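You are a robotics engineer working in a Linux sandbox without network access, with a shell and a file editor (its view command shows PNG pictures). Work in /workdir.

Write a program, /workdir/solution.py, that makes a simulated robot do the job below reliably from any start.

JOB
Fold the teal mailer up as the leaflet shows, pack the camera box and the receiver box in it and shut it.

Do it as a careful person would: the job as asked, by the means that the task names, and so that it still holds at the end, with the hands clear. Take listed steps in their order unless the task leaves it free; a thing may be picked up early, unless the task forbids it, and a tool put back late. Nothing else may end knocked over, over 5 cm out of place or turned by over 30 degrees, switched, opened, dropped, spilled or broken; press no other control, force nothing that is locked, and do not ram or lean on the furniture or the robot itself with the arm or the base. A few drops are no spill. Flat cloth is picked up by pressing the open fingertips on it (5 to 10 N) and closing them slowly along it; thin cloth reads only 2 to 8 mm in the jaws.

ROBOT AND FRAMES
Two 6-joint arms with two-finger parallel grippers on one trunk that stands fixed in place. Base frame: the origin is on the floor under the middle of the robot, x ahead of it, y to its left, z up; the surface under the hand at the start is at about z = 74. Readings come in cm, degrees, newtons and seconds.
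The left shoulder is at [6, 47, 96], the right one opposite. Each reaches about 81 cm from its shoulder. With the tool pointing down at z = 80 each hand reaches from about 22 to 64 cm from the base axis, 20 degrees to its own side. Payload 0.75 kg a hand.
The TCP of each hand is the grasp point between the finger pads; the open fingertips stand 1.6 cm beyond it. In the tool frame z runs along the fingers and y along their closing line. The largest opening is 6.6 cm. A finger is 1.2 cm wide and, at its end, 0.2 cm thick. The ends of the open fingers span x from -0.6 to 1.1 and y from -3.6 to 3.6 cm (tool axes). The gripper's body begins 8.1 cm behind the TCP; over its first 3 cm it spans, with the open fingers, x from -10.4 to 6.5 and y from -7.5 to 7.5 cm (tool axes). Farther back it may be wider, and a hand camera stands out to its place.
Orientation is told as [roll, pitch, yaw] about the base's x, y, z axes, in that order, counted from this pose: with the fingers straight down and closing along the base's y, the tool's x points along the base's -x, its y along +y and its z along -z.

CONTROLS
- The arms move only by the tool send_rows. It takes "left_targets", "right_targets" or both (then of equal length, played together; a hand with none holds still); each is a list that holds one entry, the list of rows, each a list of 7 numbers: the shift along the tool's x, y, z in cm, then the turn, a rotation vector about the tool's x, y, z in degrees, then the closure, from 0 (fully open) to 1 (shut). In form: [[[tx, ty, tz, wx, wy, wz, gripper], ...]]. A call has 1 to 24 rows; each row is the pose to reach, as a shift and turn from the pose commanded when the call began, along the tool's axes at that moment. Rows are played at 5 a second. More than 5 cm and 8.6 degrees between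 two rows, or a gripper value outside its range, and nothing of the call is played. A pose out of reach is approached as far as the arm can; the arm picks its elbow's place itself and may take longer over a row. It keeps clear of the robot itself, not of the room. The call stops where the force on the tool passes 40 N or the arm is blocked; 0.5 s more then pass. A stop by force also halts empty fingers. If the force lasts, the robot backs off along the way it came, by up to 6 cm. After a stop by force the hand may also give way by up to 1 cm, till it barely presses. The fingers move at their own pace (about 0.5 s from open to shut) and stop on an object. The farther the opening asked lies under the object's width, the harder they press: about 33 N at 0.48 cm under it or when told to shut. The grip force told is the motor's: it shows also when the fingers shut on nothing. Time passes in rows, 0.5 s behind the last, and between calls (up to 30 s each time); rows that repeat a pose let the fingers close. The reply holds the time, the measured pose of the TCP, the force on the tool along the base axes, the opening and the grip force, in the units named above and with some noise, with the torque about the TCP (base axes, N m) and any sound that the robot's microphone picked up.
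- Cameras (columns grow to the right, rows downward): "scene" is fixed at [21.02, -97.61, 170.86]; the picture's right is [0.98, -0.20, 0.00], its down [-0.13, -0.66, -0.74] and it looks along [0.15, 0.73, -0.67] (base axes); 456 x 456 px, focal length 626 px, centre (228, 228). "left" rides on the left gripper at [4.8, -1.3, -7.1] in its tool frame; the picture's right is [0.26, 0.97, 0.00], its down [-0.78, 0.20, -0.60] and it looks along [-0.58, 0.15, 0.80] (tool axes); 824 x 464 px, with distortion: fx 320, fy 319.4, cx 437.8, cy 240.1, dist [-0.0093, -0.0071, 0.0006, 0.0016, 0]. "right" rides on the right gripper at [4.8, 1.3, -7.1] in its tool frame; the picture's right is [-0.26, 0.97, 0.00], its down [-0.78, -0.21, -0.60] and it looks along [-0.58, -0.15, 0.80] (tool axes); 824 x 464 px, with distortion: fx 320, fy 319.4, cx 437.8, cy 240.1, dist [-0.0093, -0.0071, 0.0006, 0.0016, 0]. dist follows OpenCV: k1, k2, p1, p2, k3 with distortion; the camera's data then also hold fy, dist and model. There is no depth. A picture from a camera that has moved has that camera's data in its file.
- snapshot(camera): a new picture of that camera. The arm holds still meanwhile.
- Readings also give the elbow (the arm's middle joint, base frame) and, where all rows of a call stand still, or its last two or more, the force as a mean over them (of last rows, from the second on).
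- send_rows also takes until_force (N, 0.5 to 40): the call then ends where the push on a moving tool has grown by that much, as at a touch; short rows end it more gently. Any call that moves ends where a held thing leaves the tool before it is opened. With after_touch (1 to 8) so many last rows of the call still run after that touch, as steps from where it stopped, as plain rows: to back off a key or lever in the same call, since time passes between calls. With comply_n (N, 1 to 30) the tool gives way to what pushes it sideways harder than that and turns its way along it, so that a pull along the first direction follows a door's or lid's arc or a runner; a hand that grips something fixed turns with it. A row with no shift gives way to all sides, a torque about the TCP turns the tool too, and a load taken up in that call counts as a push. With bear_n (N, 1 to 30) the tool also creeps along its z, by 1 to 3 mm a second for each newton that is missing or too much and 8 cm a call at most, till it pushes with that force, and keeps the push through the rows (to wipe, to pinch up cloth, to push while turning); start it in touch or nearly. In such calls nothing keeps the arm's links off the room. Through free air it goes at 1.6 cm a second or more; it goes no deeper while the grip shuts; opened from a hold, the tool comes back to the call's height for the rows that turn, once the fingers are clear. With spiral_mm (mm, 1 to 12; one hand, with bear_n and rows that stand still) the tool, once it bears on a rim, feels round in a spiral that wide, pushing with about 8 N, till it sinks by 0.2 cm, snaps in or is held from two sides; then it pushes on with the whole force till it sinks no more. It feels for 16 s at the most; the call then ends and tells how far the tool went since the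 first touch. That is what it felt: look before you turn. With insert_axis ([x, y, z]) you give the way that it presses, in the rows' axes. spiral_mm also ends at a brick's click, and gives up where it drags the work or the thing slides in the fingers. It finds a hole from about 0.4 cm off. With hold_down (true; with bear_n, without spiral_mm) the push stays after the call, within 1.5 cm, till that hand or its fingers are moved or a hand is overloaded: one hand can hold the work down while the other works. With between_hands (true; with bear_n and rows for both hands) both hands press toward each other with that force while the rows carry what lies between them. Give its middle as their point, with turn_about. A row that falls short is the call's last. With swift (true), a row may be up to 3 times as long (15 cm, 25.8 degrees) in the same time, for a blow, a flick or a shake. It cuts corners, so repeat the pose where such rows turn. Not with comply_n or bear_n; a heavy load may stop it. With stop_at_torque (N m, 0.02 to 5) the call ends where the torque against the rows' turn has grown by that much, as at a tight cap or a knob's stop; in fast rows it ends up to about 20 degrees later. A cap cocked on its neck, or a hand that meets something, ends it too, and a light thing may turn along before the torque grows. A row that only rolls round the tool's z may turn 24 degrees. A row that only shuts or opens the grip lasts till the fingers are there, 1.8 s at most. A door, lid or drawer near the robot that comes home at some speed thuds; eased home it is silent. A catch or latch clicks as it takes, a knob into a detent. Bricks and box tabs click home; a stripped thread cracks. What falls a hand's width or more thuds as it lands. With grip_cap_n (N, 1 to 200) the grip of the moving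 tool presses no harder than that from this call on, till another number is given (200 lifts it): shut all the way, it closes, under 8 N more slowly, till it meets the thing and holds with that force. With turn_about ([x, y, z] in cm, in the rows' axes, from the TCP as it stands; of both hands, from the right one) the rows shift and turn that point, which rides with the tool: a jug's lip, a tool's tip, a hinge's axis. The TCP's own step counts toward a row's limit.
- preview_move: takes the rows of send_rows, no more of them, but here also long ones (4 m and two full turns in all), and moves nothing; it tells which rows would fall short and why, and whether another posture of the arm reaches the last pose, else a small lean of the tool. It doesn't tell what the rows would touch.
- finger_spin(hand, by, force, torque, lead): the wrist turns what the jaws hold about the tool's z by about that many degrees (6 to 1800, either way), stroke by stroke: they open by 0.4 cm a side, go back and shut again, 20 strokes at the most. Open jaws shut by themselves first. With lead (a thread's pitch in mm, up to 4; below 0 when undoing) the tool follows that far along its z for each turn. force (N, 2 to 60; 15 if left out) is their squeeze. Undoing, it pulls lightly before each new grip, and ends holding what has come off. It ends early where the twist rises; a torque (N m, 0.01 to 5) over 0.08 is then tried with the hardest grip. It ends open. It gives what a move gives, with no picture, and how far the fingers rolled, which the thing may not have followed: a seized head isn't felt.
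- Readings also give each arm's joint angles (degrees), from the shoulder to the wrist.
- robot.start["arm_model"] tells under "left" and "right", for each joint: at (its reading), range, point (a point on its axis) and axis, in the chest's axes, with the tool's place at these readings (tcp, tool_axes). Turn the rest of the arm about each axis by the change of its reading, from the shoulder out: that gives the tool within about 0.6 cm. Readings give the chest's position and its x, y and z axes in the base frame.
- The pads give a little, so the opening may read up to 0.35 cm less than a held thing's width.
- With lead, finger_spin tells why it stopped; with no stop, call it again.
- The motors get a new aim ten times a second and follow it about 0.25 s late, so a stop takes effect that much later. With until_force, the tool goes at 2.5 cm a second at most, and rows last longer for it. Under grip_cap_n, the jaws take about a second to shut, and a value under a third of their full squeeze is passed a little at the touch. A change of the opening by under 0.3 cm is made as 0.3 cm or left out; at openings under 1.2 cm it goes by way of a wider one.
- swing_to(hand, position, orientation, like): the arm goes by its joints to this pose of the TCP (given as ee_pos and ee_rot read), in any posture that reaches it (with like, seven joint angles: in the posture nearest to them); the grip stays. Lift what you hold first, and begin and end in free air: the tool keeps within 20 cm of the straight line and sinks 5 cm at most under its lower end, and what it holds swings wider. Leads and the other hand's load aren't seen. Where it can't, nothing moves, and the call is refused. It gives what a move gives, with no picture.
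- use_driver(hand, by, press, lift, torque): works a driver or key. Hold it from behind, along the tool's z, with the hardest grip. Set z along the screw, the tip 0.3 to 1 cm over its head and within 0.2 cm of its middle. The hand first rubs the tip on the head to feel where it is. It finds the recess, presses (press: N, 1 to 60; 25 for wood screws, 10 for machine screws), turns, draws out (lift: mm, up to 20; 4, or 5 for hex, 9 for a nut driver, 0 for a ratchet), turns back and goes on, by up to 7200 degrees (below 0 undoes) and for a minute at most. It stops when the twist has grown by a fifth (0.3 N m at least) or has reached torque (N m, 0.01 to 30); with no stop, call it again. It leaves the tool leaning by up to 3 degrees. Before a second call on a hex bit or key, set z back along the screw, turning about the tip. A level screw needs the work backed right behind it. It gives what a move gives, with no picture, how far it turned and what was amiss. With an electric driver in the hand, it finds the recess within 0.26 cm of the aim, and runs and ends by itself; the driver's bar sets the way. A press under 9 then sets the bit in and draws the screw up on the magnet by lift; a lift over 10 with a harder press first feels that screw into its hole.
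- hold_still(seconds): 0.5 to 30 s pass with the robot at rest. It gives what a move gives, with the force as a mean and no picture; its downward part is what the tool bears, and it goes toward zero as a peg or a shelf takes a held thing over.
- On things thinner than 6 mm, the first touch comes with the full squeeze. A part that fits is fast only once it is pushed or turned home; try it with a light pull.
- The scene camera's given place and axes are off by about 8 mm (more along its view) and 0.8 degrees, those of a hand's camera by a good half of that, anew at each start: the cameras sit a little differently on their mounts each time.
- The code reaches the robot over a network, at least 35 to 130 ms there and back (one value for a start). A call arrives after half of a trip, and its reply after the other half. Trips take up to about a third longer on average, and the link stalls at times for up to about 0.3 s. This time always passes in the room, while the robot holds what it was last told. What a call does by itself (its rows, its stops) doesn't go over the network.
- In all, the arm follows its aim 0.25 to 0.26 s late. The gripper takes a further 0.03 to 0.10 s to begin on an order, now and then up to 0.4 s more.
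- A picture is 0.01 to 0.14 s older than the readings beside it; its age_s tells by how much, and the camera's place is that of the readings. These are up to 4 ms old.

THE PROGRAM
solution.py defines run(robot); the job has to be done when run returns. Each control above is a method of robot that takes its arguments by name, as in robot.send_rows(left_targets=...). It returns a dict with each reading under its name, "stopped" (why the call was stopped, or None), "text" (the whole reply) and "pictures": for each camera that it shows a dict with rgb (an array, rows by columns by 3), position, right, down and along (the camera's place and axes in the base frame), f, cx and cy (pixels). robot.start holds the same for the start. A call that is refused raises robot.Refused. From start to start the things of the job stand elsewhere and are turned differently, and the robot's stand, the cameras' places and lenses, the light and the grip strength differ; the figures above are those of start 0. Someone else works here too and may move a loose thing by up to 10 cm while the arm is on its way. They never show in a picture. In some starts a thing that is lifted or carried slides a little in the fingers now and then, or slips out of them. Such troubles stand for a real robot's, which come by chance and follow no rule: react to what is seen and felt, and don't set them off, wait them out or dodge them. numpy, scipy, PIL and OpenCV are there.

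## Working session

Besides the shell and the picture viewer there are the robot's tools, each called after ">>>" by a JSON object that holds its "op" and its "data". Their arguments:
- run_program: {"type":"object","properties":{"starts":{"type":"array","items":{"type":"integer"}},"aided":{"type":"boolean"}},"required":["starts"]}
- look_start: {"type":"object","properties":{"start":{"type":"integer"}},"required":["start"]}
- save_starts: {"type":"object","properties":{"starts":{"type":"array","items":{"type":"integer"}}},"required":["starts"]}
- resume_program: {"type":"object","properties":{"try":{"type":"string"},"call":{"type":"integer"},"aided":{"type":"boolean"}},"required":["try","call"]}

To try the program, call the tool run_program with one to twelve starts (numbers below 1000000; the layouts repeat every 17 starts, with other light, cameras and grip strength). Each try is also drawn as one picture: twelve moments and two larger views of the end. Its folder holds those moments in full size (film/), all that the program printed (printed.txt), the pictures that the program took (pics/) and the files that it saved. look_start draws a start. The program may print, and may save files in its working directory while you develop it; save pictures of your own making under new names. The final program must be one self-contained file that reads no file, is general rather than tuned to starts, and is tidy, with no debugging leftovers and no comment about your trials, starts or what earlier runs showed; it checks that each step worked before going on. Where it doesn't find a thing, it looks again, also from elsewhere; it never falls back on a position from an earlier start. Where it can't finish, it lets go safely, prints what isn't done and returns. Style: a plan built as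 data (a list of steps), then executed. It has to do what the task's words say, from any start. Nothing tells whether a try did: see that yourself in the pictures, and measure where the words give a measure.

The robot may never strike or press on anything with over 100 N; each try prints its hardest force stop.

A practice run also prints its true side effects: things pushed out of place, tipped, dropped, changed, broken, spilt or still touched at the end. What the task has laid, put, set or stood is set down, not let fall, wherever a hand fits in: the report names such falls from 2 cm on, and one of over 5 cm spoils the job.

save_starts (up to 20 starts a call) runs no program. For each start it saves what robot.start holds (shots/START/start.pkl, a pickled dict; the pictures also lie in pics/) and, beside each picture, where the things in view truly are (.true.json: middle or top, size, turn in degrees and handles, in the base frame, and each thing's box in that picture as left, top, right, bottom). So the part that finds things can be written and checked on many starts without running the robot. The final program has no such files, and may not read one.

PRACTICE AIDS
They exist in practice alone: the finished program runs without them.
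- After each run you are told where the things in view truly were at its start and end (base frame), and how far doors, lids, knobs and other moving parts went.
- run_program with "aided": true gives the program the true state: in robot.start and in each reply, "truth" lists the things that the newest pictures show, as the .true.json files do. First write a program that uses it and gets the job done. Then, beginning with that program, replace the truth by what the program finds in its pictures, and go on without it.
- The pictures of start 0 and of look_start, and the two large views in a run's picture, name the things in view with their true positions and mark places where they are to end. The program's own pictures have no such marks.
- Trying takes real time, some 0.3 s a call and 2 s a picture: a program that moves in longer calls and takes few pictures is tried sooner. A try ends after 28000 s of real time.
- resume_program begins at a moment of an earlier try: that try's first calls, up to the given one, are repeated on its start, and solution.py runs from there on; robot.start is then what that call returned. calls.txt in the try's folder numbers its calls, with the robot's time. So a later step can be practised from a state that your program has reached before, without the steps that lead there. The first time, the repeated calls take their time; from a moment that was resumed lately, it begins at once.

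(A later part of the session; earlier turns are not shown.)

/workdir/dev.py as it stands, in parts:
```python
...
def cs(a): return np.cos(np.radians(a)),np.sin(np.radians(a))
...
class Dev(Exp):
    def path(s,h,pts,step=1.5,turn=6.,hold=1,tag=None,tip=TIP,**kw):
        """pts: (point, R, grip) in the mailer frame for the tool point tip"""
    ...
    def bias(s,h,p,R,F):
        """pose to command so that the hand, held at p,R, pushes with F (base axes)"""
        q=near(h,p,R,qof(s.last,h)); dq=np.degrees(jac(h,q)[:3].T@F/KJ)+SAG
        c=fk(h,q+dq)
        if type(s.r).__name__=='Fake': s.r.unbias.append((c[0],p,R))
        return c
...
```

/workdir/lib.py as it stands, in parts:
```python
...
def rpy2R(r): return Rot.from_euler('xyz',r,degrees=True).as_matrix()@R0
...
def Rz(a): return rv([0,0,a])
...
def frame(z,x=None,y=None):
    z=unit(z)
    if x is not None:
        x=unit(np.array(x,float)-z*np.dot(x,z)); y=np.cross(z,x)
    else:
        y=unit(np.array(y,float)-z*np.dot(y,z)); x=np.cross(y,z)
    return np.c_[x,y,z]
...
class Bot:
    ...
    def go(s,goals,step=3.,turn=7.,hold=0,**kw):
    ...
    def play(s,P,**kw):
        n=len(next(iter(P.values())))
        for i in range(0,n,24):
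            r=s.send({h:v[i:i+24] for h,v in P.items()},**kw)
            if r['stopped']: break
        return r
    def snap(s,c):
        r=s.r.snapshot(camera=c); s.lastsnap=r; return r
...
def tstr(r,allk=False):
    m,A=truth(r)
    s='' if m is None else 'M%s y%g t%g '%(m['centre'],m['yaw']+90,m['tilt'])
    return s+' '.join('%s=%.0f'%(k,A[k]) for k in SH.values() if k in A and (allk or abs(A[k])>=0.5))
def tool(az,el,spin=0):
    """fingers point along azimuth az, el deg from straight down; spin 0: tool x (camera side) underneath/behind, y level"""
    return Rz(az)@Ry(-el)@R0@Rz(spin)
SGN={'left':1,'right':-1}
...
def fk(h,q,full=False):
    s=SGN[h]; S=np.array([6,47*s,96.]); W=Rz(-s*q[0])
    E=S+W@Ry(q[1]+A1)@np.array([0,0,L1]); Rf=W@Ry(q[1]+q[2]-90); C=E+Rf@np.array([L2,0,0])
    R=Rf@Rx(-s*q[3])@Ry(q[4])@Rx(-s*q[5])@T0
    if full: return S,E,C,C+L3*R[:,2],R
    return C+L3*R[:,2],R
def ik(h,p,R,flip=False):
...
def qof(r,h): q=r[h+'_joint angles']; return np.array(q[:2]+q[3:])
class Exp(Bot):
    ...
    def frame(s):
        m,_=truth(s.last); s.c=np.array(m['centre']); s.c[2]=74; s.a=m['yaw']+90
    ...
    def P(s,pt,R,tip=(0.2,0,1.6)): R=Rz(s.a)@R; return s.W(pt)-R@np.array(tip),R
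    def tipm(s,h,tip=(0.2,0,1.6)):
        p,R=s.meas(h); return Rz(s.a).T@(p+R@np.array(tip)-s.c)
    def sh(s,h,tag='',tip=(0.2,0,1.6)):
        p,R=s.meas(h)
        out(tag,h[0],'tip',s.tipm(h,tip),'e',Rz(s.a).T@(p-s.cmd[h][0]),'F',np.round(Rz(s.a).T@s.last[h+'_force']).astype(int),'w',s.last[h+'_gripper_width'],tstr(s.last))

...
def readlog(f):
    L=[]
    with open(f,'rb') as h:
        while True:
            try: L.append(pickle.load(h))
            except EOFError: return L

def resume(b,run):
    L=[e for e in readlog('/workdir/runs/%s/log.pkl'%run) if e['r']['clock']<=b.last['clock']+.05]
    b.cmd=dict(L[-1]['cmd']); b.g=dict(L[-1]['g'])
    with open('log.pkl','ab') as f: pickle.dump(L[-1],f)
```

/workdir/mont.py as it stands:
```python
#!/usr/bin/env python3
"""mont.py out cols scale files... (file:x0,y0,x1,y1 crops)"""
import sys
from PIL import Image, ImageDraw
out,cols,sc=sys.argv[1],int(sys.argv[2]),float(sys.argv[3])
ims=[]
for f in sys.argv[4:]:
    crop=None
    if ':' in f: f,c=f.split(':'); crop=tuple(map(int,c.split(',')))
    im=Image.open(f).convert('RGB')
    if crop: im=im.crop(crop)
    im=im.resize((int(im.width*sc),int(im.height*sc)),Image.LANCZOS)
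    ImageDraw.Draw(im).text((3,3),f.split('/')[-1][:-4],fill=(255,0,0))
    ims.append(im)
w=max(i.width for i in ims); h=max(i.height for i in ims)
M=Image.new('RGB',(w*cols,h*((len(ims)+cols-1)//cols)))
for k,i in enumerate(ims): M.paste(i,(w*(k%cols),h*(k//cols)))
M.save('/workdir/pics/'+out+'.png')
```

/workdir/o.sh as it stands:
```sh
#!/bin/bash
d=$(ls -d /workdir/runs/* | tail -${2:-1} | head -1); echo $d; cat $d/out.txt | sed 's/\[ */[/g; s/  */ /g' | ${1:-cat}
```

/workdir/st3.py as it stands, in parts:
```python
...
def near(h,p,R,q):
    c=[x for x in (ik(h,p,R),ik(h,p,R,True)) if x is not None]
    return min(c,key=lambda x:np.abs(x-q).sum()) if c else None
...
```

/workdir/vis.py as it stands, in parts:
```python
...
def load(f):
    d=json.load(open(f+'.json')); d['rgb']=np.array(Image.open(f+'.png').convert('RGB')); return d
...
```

```bash
cd /workdir && cat > cl.py <<'EOF'
import sys
from lib import *
run=sys.argv[1]; a,b=int(sys.argv[2]),int(sys.argv[3])
L=readlog(f'runs/{run}/log.pkl'); C=[c.split() for c in open(f'runs/{run}/calls.txt') if c.split() and c.split()[0].isdigit()]
for e in L:
    r=e['r']; n=[int(c[0]) for c in C if abs(float(c[1])-r['clock'])<.06 and c[3]=='send_rows']
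    if n and a<=n[0]<=b: print(n[0],r['clock'],[(h[0],r[h+'_ee_pos'],np.round(r[h+'_force']).astype(int).tolist()) for h in e['moved']],tstr(r))
EOF
python3 cl.py 021_start6 20 28
```

```text
20 34.4 [('l', [49.84, 10.94, 76.35], [-8, 7, 11])] M[30.3, 0.4, 74.2] y-3 t0 Lt=1
21 38.1 [('l', [48.9, 9.6, 76.43], [3, 8, 4])] M[30.2, 0.3, 74.2] y-3 t0 Lt=1
22 39.9 [('l', [49.26, 9.33, 76.39], [-9, 19, 6])] M[30.3, 0.3, 74.2] y-4 t0 Lt=1
23 41.1 [('l', [49.38, 9.27, 76.4], [-8, 20, 6])] M[30.3, 0.3, 74.2] y-4 t0 Lt=1
24 43.6 [('l', [49.38, 9.2, 76.71], [1, 11, -2])] M[30.4, 0.3, 74.2] y-4 t0 Lt=1 Lw=4
25 47.0 [('l', [48.71, 5.54, 80.68], [-7, 7, 1])] M[30.4, 0.3, 74.2] y-4 t0 Lt=1 Lw=2
26 49.4 [('l', [49.78, 10.81, 78.39], [-1, 0, 2])] M[30.4, 0.3, 74.2] y-4 t0 Lt=1 Lw=2
27 50.7 [('r', [44.06, -8.91, 79.31], [2, 1, -5])] M[29.6, -0.2, 74.2] y-6 t0 Lt=1 Lw=2
28 52.7 [('r', [29.71, -19.33, 82.37], [4, 5, -3])] M[29.6, -0.2, 74.2] y-6 t0 Lw=2
```

```bash
cd /workdir && cat > solution.py <<'EOF'
import sys,os
sys.path.insert(0,'/workdir')
from dev import *
def run(robot):
    s=Dev(robot); resume(s,'021_start6'); s.frame(); h='left'
    R=tool(-90,15,-90); n=np.array([0,1.,0]); Z=np.array([0,0,1.]); L=5.38; tip=np.array([.2,3.3,1.6]); M=Rz(s.a)
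    s.snap('left'); s.sh(h,'',tip)
    t=s.tipm(h,tip); H=t-L*n; push=12; top=68
    for a in (4,8,12,16,20,24,28,32,36,40,44):
        u=cs(a)[0]*n+cs(a)[1]*Z
        s.go({h:s.bias(h,*s.P(H+L*u,R,tip),-M@u*(push-(push-5)*a/top))},hold=1); s.sh(h,'arc%d'%a,tip)
        if a in (20,28): s.snap('left')
EOF
```

```text
(no output)
```

>>> {"op": "resume_program", "data": {"try": "021_start6", "call": 23, "aided": true}}

```text
start 6: the program ran to its end; ended at 52 s after 14 calls; force stops 0; side effects: parcel lid is still touched; parcel left dust is still touched; picture: runs/022_start6/film.png
truly, at the start (base frame, cm): teal mailer middle [33.6, 1.6, 74.1], turned -104.0 degrees; camera box middle [30.4, 32.8, 75.0], turned 107.0 degrees; teal mailer inside top [34.0, 1.5, 74.3], turned -104.0 degrees; receiver box middle [32.2, -37.0, 74.9], turned 0.0 degrees; teal mailer right wall top middle [29.7, -13.9, 74.1], turned to 0.0 degrees (shut 90.0, open 0.0); teal mailer right outer wall middle [30.5, -10.5, 74.1], turned to -0.0 degrees (shut 90.0, open 0.0); teal mailer right inner wall middle [28.8, -17.2, 74.1], turned to 0.0 degrees (shut 90.0, open 0.0); teal mailer right back ear middle [39.2, -11.7, 74.1], turned to 0.0 degrees (shut 90.0, open 0.0); teal mailer right front ear middle [22.4, -7.4, 74.1], turned to -0.0 degrees (shut 90.0, open 0.0); teal mailer left outer wall middle [36.7, 13.7, 74.1], turned to -0.0 degrees (shut 90.0, open 0.0); teal mailer left front ear middle [28.0, 14.9, 74.1], turned to -0.0 degrees (shut 90.0, open 0.0); teal mailer left wall top middle [37.5, 17.1, 74.1], turned to 0.0 degrees (shut 90.0, open 0.0); teal mailer right lid wing middle [48.0, -12.9, 74.1], turned to 0.0 degrees (shut 90.0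, open 0.0); teal mailer back wall middle [42.1, -0.6, 74.1], turned to -0.0 degrees (shut 90.0, open 0.0); teal mailer left inner wall middle [38.4, 20.4, 74.1], turned to 0.0 degrees (shut 90.0, open 0.0); teal mailer front wall middle [25.1, 3.8, 74.1], turned to 0.0 degrees (shut 90.0, open 0.0)
truly, at the end (base frame, cm): teal mailer middle [30.3, 0.2, 74.2], turned -94.0 degrees; camera box middle [30.4, 32.8, 75.0], turned 107.0 degrees; teal mailer inside top [30.7, 0.2, 74.3], turned -94.0 degrees; receiver box middle [32.2, -37.0, 74.9], turned 0.0 degrees; teal mailer left lid wing middle [48.5, 9.3, 74.9], turned to 17.7 degrees (shut 90.0, open 0.0); teal mailer right lid wing middle [47.0, -11.5, 74.2], turned to 0.4 degrees (shut 90.0, open 0.0); teal mailer lid middle [47.7, -1.0, 74.1], turned to 0.1 degrees (shut 90.0, open 0.0); teal mailer right back ear middle [38.1, -11.9, 74.2], turned to 0.2 degrees (shut 90.0, open 0.0); teal mailer back wall middle [39.1, -0.4, 74.1], turned to -0.1 degrees (shut 90.0, open 0.0); teal mailer left back ear middle [39.8, 11.0, 74.2], turned to 0.1 degrees (shut 90.0, open 0.0); teal mailer tuck flap middle [56.0, -1.6, 74.2], turned to 0.1 degrees (shut 90.0, open 0.0); teal mailer right outer wall middle [29.4, -12.3, 74.2], turned to 0.0 degrees (shut 90.0, open 0.0); teal mailer right wall top middle [29.2, -15.8, 74.2], turned to 0.4 degrees (shut 90.0, open 0.0); teal mailer left outer wall middle [31.2, 12.7, 74.2], turned to -0.0 degrees (shut 90.0, open 0.0); teal mailer left wall top middle [31.4, 16.1, 74.2], turned to 0.8 degrees (shut 90.0, open 0.0); teal mailer right inner wall middle [28.9, -19.2, 74.2], turned to -0.0 degrees (shut 90.0, open 0.0)
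truly, parts that move: teal mailer right wall top turns from 90 (shut) to 0 (open) degrees: 0 at the start, 0 to 0.4 on the way, 0.4 at the end; teal mailer right outer wall turns from 90 (shut) to 0 (open) degrees: -0 at the start, -0 to -0 on the way, 0 at the end; teal mailer right inner wall turns from 90 (shut) to 0 (open) degrees: 0 at the start, 0 to 0 on the way, -0 at the end; teal mailer right back ear turns from 90 (shut) to 0 (open) degrees: 0 at the start, 0 to 0.2 on the way, 0.2 at the end; teal mailer right front ear turns from 90 (shut) to 0 (open) degrees: -0 at the start, -0 to -0 on the way, 0 at the end; teal mailer left outer wall turns from 90 (shut) to 0 (open) degrees: -0 at the start, -0.1 to -0 on the way, -0 at the end; teal mailer left front ear turns from 90 (shut) to 0 (open) degrees: -0 at the start, -0 to 0.1 on the way, 0.1 at the end; teal mailer left wall top turns from 90 (shut) to 0 (open) degrees: 0 at the start, 0 to 0.9 on the way, 0.8 at the end
```

```bash
cd /workdir && ./o.sh; python3 mont.py m 3 3 $(ls runs/022*/pics/*left.png | tail -3 | sed 's/$/:440,130,640,300/')
```

```text
/workdir/runs/022_start6
 l tip [18.14 13.03 -0.04] e [2.9 4.3 -0.07] F [-11 20 7] w 6.61 M[30.3, 0.3, 74.2] y-4 t0 Lt=1
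arc4 l tip [18.12 13.01 0. ] e [2.92 4.4 -1.03] F [-2 14 0] w 6.61 M[30.3, 0.3, 74.2] y-4 t0 Lt=1 Lw=0
arc8 l tip [18.11 13. 0.01] e [2.85 4.19 -1.2 ] F [7 8 -2] w 6.61 M[30.3, 0.3, 74.2] y-4 t0 Lt=1 Lw=1
arc12 l tip [18.04 13. 0.05] e [2.69 4. -1.36] F [7 6 -3] w 6.61 M[30.3, 0.2, 74.2] y-4 t0 Lt=1 Lw=1
arc16 l tip [17.96 13. 0.08] e [2.52 3.82 -1.52] F [7 6 -5] w 6.61 M[30.3, 0.2, 74.2] y-4 t0 Lt=1 Lw=1
arc20 l tip [17.73 13. 0.35] e [2.22 3.65 -1.47] F [2 9 -3] w 6.61 M[30.2, 0.1, 74.2] y-4 t0 Lt=1 Lw=4
arc24 l tip [17.58 12.96 0.38] e [1.97 3.47 -1.65] F [1 9 -3] w 6.61 M[30.2, 0.1, 74.2] y-4 t0 Lt=1 Lw=2
arc28 l tip [17.55 12.96 0.51] e [1.82 3.36 -1.73] F [3 8 -4] w 6.61 M[30.2, 0.1, 74.2] y-4 t0 Lt=1 Lw=4
arc32 l tip [17.54 12.95 0.65] e [1.67 3.24 -1.82] F [3 6 -5] w 6.61 M[30.2, 0.1, 74.2] y-4 t0 Lt=1 Lw=5
arc36 l tip [17.56 12.9 0.89] e [1.57 3.13 -1.79] F [2 6 -5] w 6.61 M[30.2, 0.1, 74.2] y-4 t0 Lt=1 Lw=8
arc40 l tip [17.56 12.86 1.16] e [1.44 3.05 -1.73] F [0 9 -3] w 6.61 M[30.2, 0.1, 74.2] y-4 t0 Lt=1 Lw=11
arc44 l tip [17.71 12.63 1.81] e [1.42 2.79 -1.3 ] F [-5 12 0] w 6.61 M[30.3, 0.2, 74.2] y-4 t0 Lt=1 Lw=18
```

View /workdir/pics/m.png

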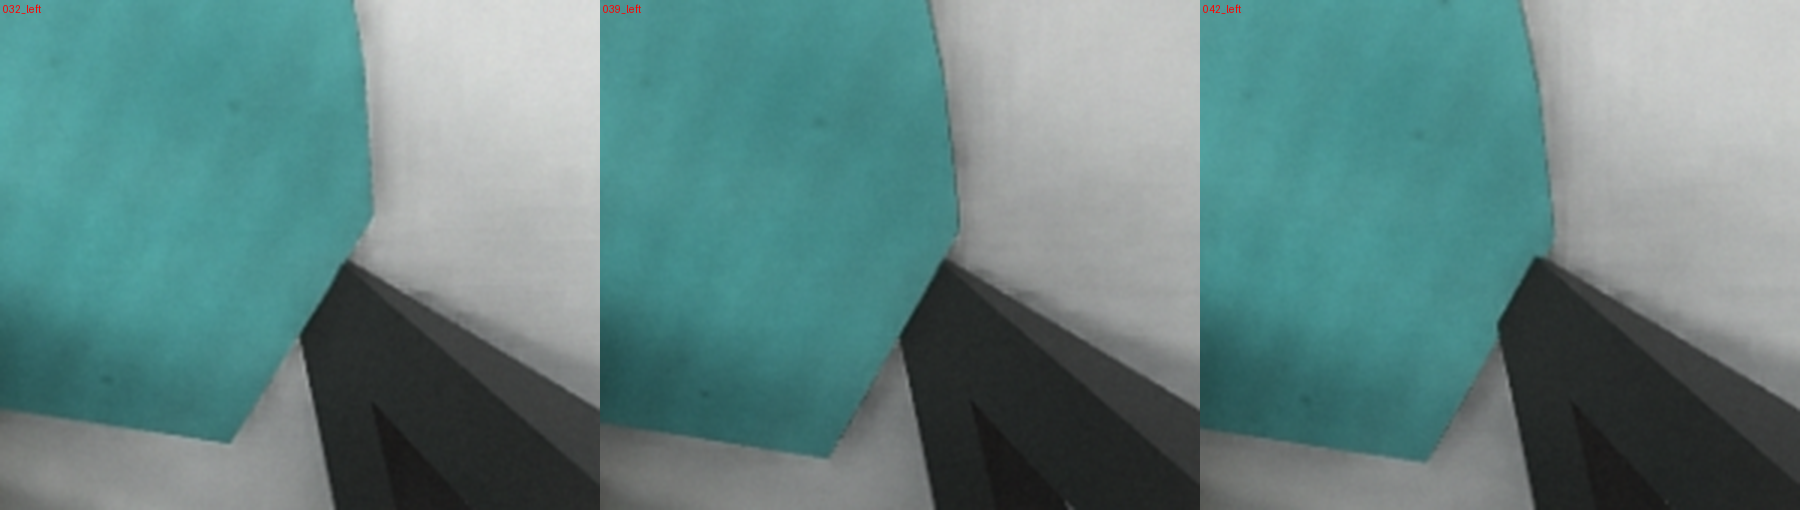

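```bash
cd /workdir && cat > solution.py <<'EOF'
import sys,os
sys.path.insert(0,'/workdir')
from dev import *
def run(robot):
    s=Dev(robot); D=[]
    s.go({'left':([22,38,100],rpy2R([0,0,-30])),'right':([22,-38,100],rpy2R([0,0,30]))})
    for p,az,el in (((25,32,88),-30,0),((32,22,86),-90,15),((40,18,86),-90,45),((48,14,86),-90,15),((36,14,88),-90,80),((36,14,86),-40,0),((44,14,100),-40,50)):
        q={h:ik(h,np.array(p)*[1,SGN[h],1],tool(az*SGN[h],el,0)) for h in SGN}
        q={h:near(h,np.array(p)*[1,SGN[h],1],tool(az*SGN[h],el,0),qof(s.last,h)) for h in SGN}
        s.go({h:fk(h,q[h]) for h in SGN})
        for d in ((1,1,1,1,1,1),(-1,-1,-1,-1,-1,-1),(1,1,-1,1,-1,1),(-1,-1,1,-1,1,-1)):
            d=np.array(d)
            s.go({h:fk(h,q[h]-3*d) for h in SGN},step=2)
            s.play({h:[(*fk(h,q[h]-k*d),0) for k in (2.5,2,1.5,1,.5,0,0)] for h in SGN})
            for h in SGN: D.append((h,q[h],d,qof(s.last,h)-q[h],s.last[h+'_force'],s.last[h+'_torque']))
    pickle.dump(D,open('fr.pkl','wb'))
EOF
python3 fake.py 6
```

```text
Traceback (most recent call last):
  File "/workdir/fake.py", line 67, in <module>
    solution.run(F); print('calls',F.n,'time %.0f'%F.t)
    ~~~~~~~~~~~~^^^
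  File "/workdir/solution.py", line 15, in run
    for h in SGN: D.append((h,q[h],d,qof(s.last,h)-q[h],s.last[h+'_force'],s.last[h+'_torque']))
                                                                           ~~~~~~^^^^^^^^^^^^^
KeyError: 'left_torque'
```

>>> {"op": "run_program", "data": {"starts": [6,2], "aided": true}}

```text
start 6: the program ran to its end; ended at 105 s after 64 calls; force stops 0; side effects: none; picture: runs/023_start6/film.png
truly, at the start (base frame, cm): teal mailer middle [33.6, 1.6, 74.1], turned -104.0 degrees; camera box middle [30.4, 32.8, 75.0], turned 107.0 degrees; teal mailer inside top [34.0, 1.5, 74.3], turned -104.0 degrees; receiver box middle [32.2, -37.0, 74.9], turned 0.0 degrees; teal mailer right wall top middle [29.7, -13.9, 74.1], turned to 0.0 degrees (shut 90.0, open 0.0); teal mailer right outer wall middle [30.5, -10.5, 74.1], turned to -0.0 degrees (shut 90.0, open 0.0); teal mailer right inner wall middle [28.8, -17.2, 74.1], turned to 0.0 degrees (shut 90.0, open 0.0); teal mailer right back ear middle [39.2, -11.7, 74.1], turned to 0.0 degrees (shut 90.0, open 0.0); teal mailer right front ear middle [22.4, -7.4, 74.1], turned to -0.0 degrees (shut 90.0, open 0.0); teal mailer left outer wall middle [36.7, 13.7, 74.1], turned to -0.0 degrees (shut 90.0, open 0.0); teal mailer left front ear middle [28.0, 14.9, 74.1], turned to -0.0 degrees (shut 90.0, open 0.0); teal mailer left wall top middle [37.5, 17.1, 74.1], turned to 0.0 degrees (shut 90.0, open 0.0); teal mailer right lid wing middle [48.0, -12.9, 74.1], turned to 0.0 degrees (shut 90.0, open 0.0); teal mailer back wall middle [42.1, -0.6, 74.1], turned to -0.0 degrees (shut 90.0, open 0.0); teal mailer left inner wall middle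 [38.4, 20.4, 74.1], turned to 0.0 degrees (shut 90.0, open 0.0); teal mailer front wall middle [25.1, 3.8, 74.1], turned to 0.0 degrees (shut 90.0, open 0.0)
truly, at the end (base frame, cm): teal mailer middle [33.6, 1.6, 74.1], turned -104.0 degrees; camera box middle [30.4, 32.8, 75.0], turned 107.0 degrees; teal mailer inside top [34.0, 1.5, 74.3], turned -104.0 degrees; receiver box middle [32.2, -37.0, 74.9], turned 0.0 degrees; teal mailer right lid wing middle [48.0, -12.9, 74.1], turned to 0.0 degrees (shut 90.0, open 0.0); teal mailer right back ear middle [39.2, -11.7, 74.1], turned to 0.0 degrees (shut 90.0, open 0.0); teal mailer left back ear middle [44.8, 10.6, 74.1], turned to 0.0 degrees (shut 90.0, open 0.0); teal mailer left wall top middle [37.5, 17.1, 74.1], turned to 0.0 degrees (shut 90.0, open 0.0); teal mailer left outer wall middle [36.7, 13.7, 74.1], turned to -0.0 degrees (shut 90.0, open 0.0); teal mailer left inner wall middle [38.4, 20.4, 74.1], turned to 0.0 degrees (shut 90.0, open 0.0); teal mailer left lid wing middle [53.1, 7.5, 74.1], turned to 0.0 degrees (shut 90.0, open 0.0); teal mailer lid middle [50.5, -2.7, 74.1], turned to -0.0 degrees (shut 90.0, open 0.0); teal mailer back wall middle [42.1, -0.6, 74.1], turned to -0.0 degrees (shut 90.0, open 0.0); teal mailer right outer wall middle [30.5, -10.5, 74.1], turned to -0.0 degrees (shut 90.0, open 0.0); teal mailer right wall top middle [29.7, -13.9, 74.1], turned to 0.0 degrees (shut 90.0, open 0.0); teal mailer right inner wall middle [28.8, -17.2, 74.1], turned to 0.0 degrees (shut 90.0, open 0.0)
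truly, parts that move: teal mailer right wall top turns from 90 (shut) to 0 (open) degrees: 0 at the start, 0 to 0 on the way, 0 at the end; teal mailer right outer wall turns from 90 (shut) to 0 (open) degrees: -0 at the start, -0 to -0 on the way, -0 at the end; teal mailer right inner wall turns from 90 (shut) to 0 (open) degrees: 0 at the start, 0 to 0 on the way, 0 at the end; teal mailer right back ear turns from 90 (shut) to 0 (open) degrees: 0 at the start, 0 to 0 on the way, 0 at the end; teal mailer right front ear turns from 90 (shut) to 0 (open) degrees: -0 at the start, -0 to -0 on the way, -0 at the end; teal mailer left outer wall turns from 90 (shut) to 0 (open) degrees: -0 at the start, -0 to -0 on the way, -0 at the end; teal mailer left front ear turns from 90 (shut) to 0 (open) degrees: -0 at the start, -0 to -0 on the way, -0 at the end; teal mailer left wall top turns from 90 (shut) to 0 (open) degrees: 0 at the start, 0 to 0 on the way, 0 at the end

start 2: the program ran to its end; ended at 106 s after 64 calls; force stops 0; side effects: none; picture: runs/023_start2/film.png
truly, at the start (base frame, cm): teal mailer middle [29.5, -1.4, 74.1], turned -60.0 degrees; camera box middle [29.9, 28.6, 75.0], turned 31.0 degrees; teal mailer inside top [29.9, -1.2, 74.3], turned -60.0 degrees; receiver box middle [27.3, -28.2, 74.9], turned 94.0 degrees; teal mailer right wall top middle [37.4, -15.3, 74.1], turned to 0.0 degrees (shut 90.0, open 0.0); teal mailer right inner wall middle [39.1, -18.3, 74.1], turned to 0.0 degrees (shut 90.0, open 0.0); teal mailer right outer wall middle [35.7, -12.3, 74.1], turned to -0.0 degrees (shut 90.0, open 0.0); teal mailer right back ear middle [42.7, -7.1, 74.1], turned to 0.0 degrees (shut 90.0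, open 0.0); teal mailer right front ear middle [27.7, -15.7, 74.1], turned to -0.0 degrees (shut 90.0, open 0.0); teal mailer right lid wing middle [49.9, -1.9, 74.1], turned to 0.0 degrees (shut 90.0, open 0.0); teal mailer back wall middle [37.2, 2.9, 74.1], turned to -0.0 degrees (shut 90.0, open 0.0); teal mailer front wall middle [21.9, -5.8, 74.1], turned to 0.0 degrees (shut 90.0, open 0.0); teal mailer left back ear middle [31.3, 12.8, 74.1], turned to 0.0 degrees (shut 90.0, open 0.0); teal mailer left lid wing middle [39.5, 16.4, 74.1], turned to 0.0 degrees (shut 90.0, open 0.0); teal mailer left outer wall middle [23.3, 9.4, 74.1], turned to -0.0 degrees (shut 90.0, open 0.0); teal mailer lid middle [44.7, 7.2, 74.1], turned to -0.0 degrees (shut 90.0, open 0.0)
truly, at the end (base frame, cm): teal mailer middle [29.5, -1.4, 74.1], turned -60.0 degrees; camera box middle [29.9, 28.6, 75.0], turned 31.0 degrees; teal mailer inside top [29.9, -1.2, 74.3], turned -60.0 degrees; receiver box middle [27.3, -28.2, 74.9], turned 94.0 degrees; teal mailer right inner wall middle [39.1, -18.3, 74.1], turned to 0.0 degrees (shut 90.0, open 0.0); teal mailer right wall top middle [37.4, -15.3, 74.1], turned to 0.0 degrees (shut 90.0, open 0.0); teal mailer right back ear middle [42.7, -7.1, 74.1], turned to 0.0 degrees (shut 90.0, open 0.0); teal mailer left lid wing middle [39.5, 16.4, 74.1], turned to 0.0 degrees (shut 90.0, open 0.0); teal mailer right outer wall middle [35.7, -12.3, 74.1], turned to -0.0 degrees (shut 90.0, open 0.0); teal mailer lid middle [44.7, 7.2, 74.1], turned to -0.0 degrees (shut 90.0, open 0.0); teal mailer tuck flap middle [51.8, 11.3, 74.1], turned to -0.0 degrees (shut 90.0, open 0.0); teal mailer right lid wing middle [49.9, -1.9,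 74.1], turned to 0.0 degrees (shut 90.0, open 0.0); teal mailer left back ear middle [31.3, 12.8, 74.1], turned to 0.0 degrees (shut 90.0, open 0.0); teal mailer back wall middle [37.2, 2.9, 74.1], turned to -0.0 degrees (shut 90.0, open 0.0); teal mailer right front ear middle [27.7, -15.7, 74.1], turned to -0.0 degrees (shut 90.0, open 0.0); teal mailer left outer wall middle [23.3, 9.4, 74.1], turned to -0.0 degrees (shut 90.0, open 0.0)
truly, parts that move: teal mailer right wall top turns from 90 (shut) to 0 (open) degrees: 0 at the start, 0 to 0 on the way, 0 at the end; teal mailer right inner wall turns from 90 (shut) to 0 (open) degrees: 0 at the start, 0 to 0 on the way, 0 at the end; teal mailer right outer wall turns from 90 (shut) to 0 (open) degrees: -0 at the start, -0 to -0 on the way, -0 at the end; teal mailer right back ear turns from 90 (shut) to 0 (open) degrees: 0 at the start, 0 to 0 on the way, 0 at the end; teal mailer right front ear turns from 90 (shut) to 0 (open) degrees: -0 at the start, -0 to -0 on the way, -0 at the end; teal mailer right lid wing turns from 90 (shut) to 0 (open) degrees: 0 at the start, 0 to 0 on the way, 0 at the end; teal mailer back wall turns from 90 (shut) to 0 (open) degrees: -0 at the start, -0 to -0 on the way, -0 at the end; teal mailer front wall turns from 90 (shut) to 0 (open) degrees: 0 at the start, 0 to 0 on the way, 0 at the end
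```

```bash
cd /workdir && python3 - <<'EOF'
from lib import *
import glob
for f in sorted(glob.glob('runs/*/fr.pkl')):
    D=pickle.load(open(f,'rb'))
    for h in SGN:
        print(f,h); X=[d for d in D if d[0]==h]
        for i in range(0,len(X),4):
            e=np.array([x[3] for x in X[i:i+4]]); d=np.array([x[2] for x in X[i:i+4]])
            print(np.round(X[i][1]).astype(int).tolist(),'sag',np.round(e.mean(0),1).tolist(),'fr',np.round(-(e*d).mean(0),1).tolist(),'sd %.2f'%(e-e.mean(0)-d*(e*d).mean(0)).std())
EOF
```

```text
runs/023_start2/fr.pkl left
[38, -10, 138, 0, 52, 8] sag [-0.1, -0.0, 0.0, 0.4, -0.3, -0.4] fr [0.2, 0.3, 0.4, 0.1, 0.3, 0.1] sd 0.11
[37, 8, 123, 18, 41, -66] sag [0.1, 0.1, -0.0, 0.3, -0.1, -0.2] fr [0.2, 0.6, 0.5, 0.2, 0.1, -0.0] sd 0.09
[24, 21, 115, 66, 45, -117] sag [0.1, 0.4, -0.1, 0.4, 0.1, -0.4] fr [0.2, 0.5, 0.5, 0.2, 0.1, 0.1] sd 0.14
[34, 36, 76, 14, 60, -63] sag [0.0, 0.7, -0.3, 0.2, 0.2, -0.2] fr [0.1, 0.9, 0.4, 0.2, 0.2, 0.1] sd 0.10
[24, 31, 125, 108, 71, -156] sag [0.3, 0.3, -0.3, 0.2, 0.2, 0.2] fr [0.2, 0.7, 0.4, -0.0, 0.2, 0.4] sd 0.11
[48, 26, 93, 180, -61, -172] sag [-0.1, 0.4, -0.3, -179.8, 122.5, 179.7] fr [0.2, 0.7, 0.5, 0.1, -0.2, 0.1] sd 0.14
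[41, 4, 112, -4, 15, 5] sag [0.0, 0.2, -0.0, 0.5, 0.3, -0.3] fr [0.2, 0.6, 0.5, -0.0, 0.0, 0.1] sd 0.24
runs/023_start2/fr.pkl right
[38, -10, 138, 0, 52, 8] sag [0.1, -0.2, 0.1, 0.2, -0.2, -0.2] fr [0.1, 0.3, 0.4, 0.2, 0.2, -0.0] sd 0.06
[37, 8, 123, 18, 41, -66] sag [-0.0, 0.2, -0.2, 0.3, 0.0, -0.3] fr [0.0, 0.6, 0.2, 0.2, 0.4, -0.0] sd 0.12
[24, 21, 115, 66, 45, -117] sag [0.1, 0.3, -0.1, 0.3, 0.2, -0.4] fr [0.1, 0.7, 0.4, 0.1, 0.2, 0.2] sd 0.07
[34, 36, 76, 14, 60, -63] sag [0.0, 0.5, -0.1, 0.2, 0.2, -0.1] fr [-0.0, 0.9, 0.2, 0.3, 0.3, -0.0] sd 0.10
[24, 31, 125, 108, 71, -156] sag [0.2, 0.2, -0.2, 0.1, 0.0, 0.1] fr [0.1, 0.6, 0.3, 0.1, 0.3, 0.3] sd 0.10
[48, 26, 93, 0, 61, 8] sag [0.1, 0.3, -0.1, -0.1, 0.1, 0.1] fr [0.1, 0.7, 0.3, 0.1, 0.3, 0.1] sd 0.10
[41, 4, 112, -4, 15, 5] sag [0.1, 0.2, 0.0, -0.2, -0.1, 0.3] fr [0.1, 0.7, 0.3, 0.3, 0.2, -0.3] sd 0.24
runs/023_start6/fr.pkl left
[38, -10, 138, 0, 52, 8] sag [-0.1, -0.0, 0.0, 0.4, -0.3, -0.5] fr [0.2, 0.4, 0.3, 0.1, 0.1, 0.2] sd 0.12
[37, 8, 123, 18, 41, -66] sag [0.1, 0.2, -0.1, 0.4, -0.1, -0.3] fr [0.2, 0.6, 0.2, 0.1, 0.1, 0.1] sd 0.12
[24, 21, 115, 66, 45, -117] sag [0.1, 0.3, -0.1, 0.3, 0.3, -0.1] fr [0.1, 0.7, 0.3, 0.2, 0.1, -0.0] sd 0.13
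[34, 36, 76, 14, 60, -63] sag [-0.0, 0.6, -0.3, 0.3, 0.4, -0.3] fr [0.1, 0.8, 0.2, 0.2, 0.2, 0.1] sd 0.16
[24, 31, 125, 108, 71, -156] sag [0.3, 0.2, -0.1, 0.3, 0.2, 0.1] fr [0.2, 0.7, 0.4, 0.2, 0.2, 0.0] sd 0.15
[48, 26, 93, 180, -61, -172] sag [0.0, 0.3, -0.1, -179.9, 122.2, 179.9] fr [0.1, 0.9, 0.2, 0.1, -0.2, -0.0] sd 0.20
[41, 4, 112, -4, 15, 5] sag [-0.0, 0.4, -0.1, 0.9, 0.1, -0.9] fr [0.1, 0.6, 0.5, 0.6, 0.1, -0.6] sd 0.75
runs/023_start6/fr.pkl right
[38, -10, 138, 0, 52, 8] sag [0.0, -0.2, 0.1, 0.4, -0.1, -0.3] fr [0.2, 0.6, 0.4, 0.1, -0.0, 0.1] sd 0.12
[37, 8, 123, 18, 41, -66] sag [-0.0, 0.0, -0.0, 0.3, -0.0, -0.3] fr [0.1, 0.7, 0.2, 0.1, 0.2, 0.2] sd 0.11
[24, 21, 115, 66, 45, -117] sag [-0.0, 0.4, -0.0, 0.5, 0.3, -0.4] fr [0.1, 0.7, 0.4, 0.2, 0.2, 0.0] sd 0.09
[34, 36, 76, 14, 60, -63] sag [0.0, 0.6, -0.2, 0.2, 0.1, -0.0] fr [0.1, 0.7, 0.3, 0.2, 0.2, 0.2] sd 0.18
[24, 31, 125, 108, 71, -156] sag [0.2, 0.2, 0.0, 0.3, 0.2, -0.0] fr [0.2, 0.6, 0.2, 0.1, 0.2, 0.1] sd 0.08
[48, 26, 93, 0, 61, 8] sag [0.0, 0.4, -0.1, 0.1, -0.0, -0.0] fr [0.0, 0.9, 0.4, 0.2, 0.1, 0.1] sd 0.10
[41, 4, 112, -4, 15, 5] sag [-0.1, 0.2, 0.1, 0.5, 0.0, -0.4] fr [0.1, 0.6, 0.2, 0.3, 0.2, -0.3] sd 0.34
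```

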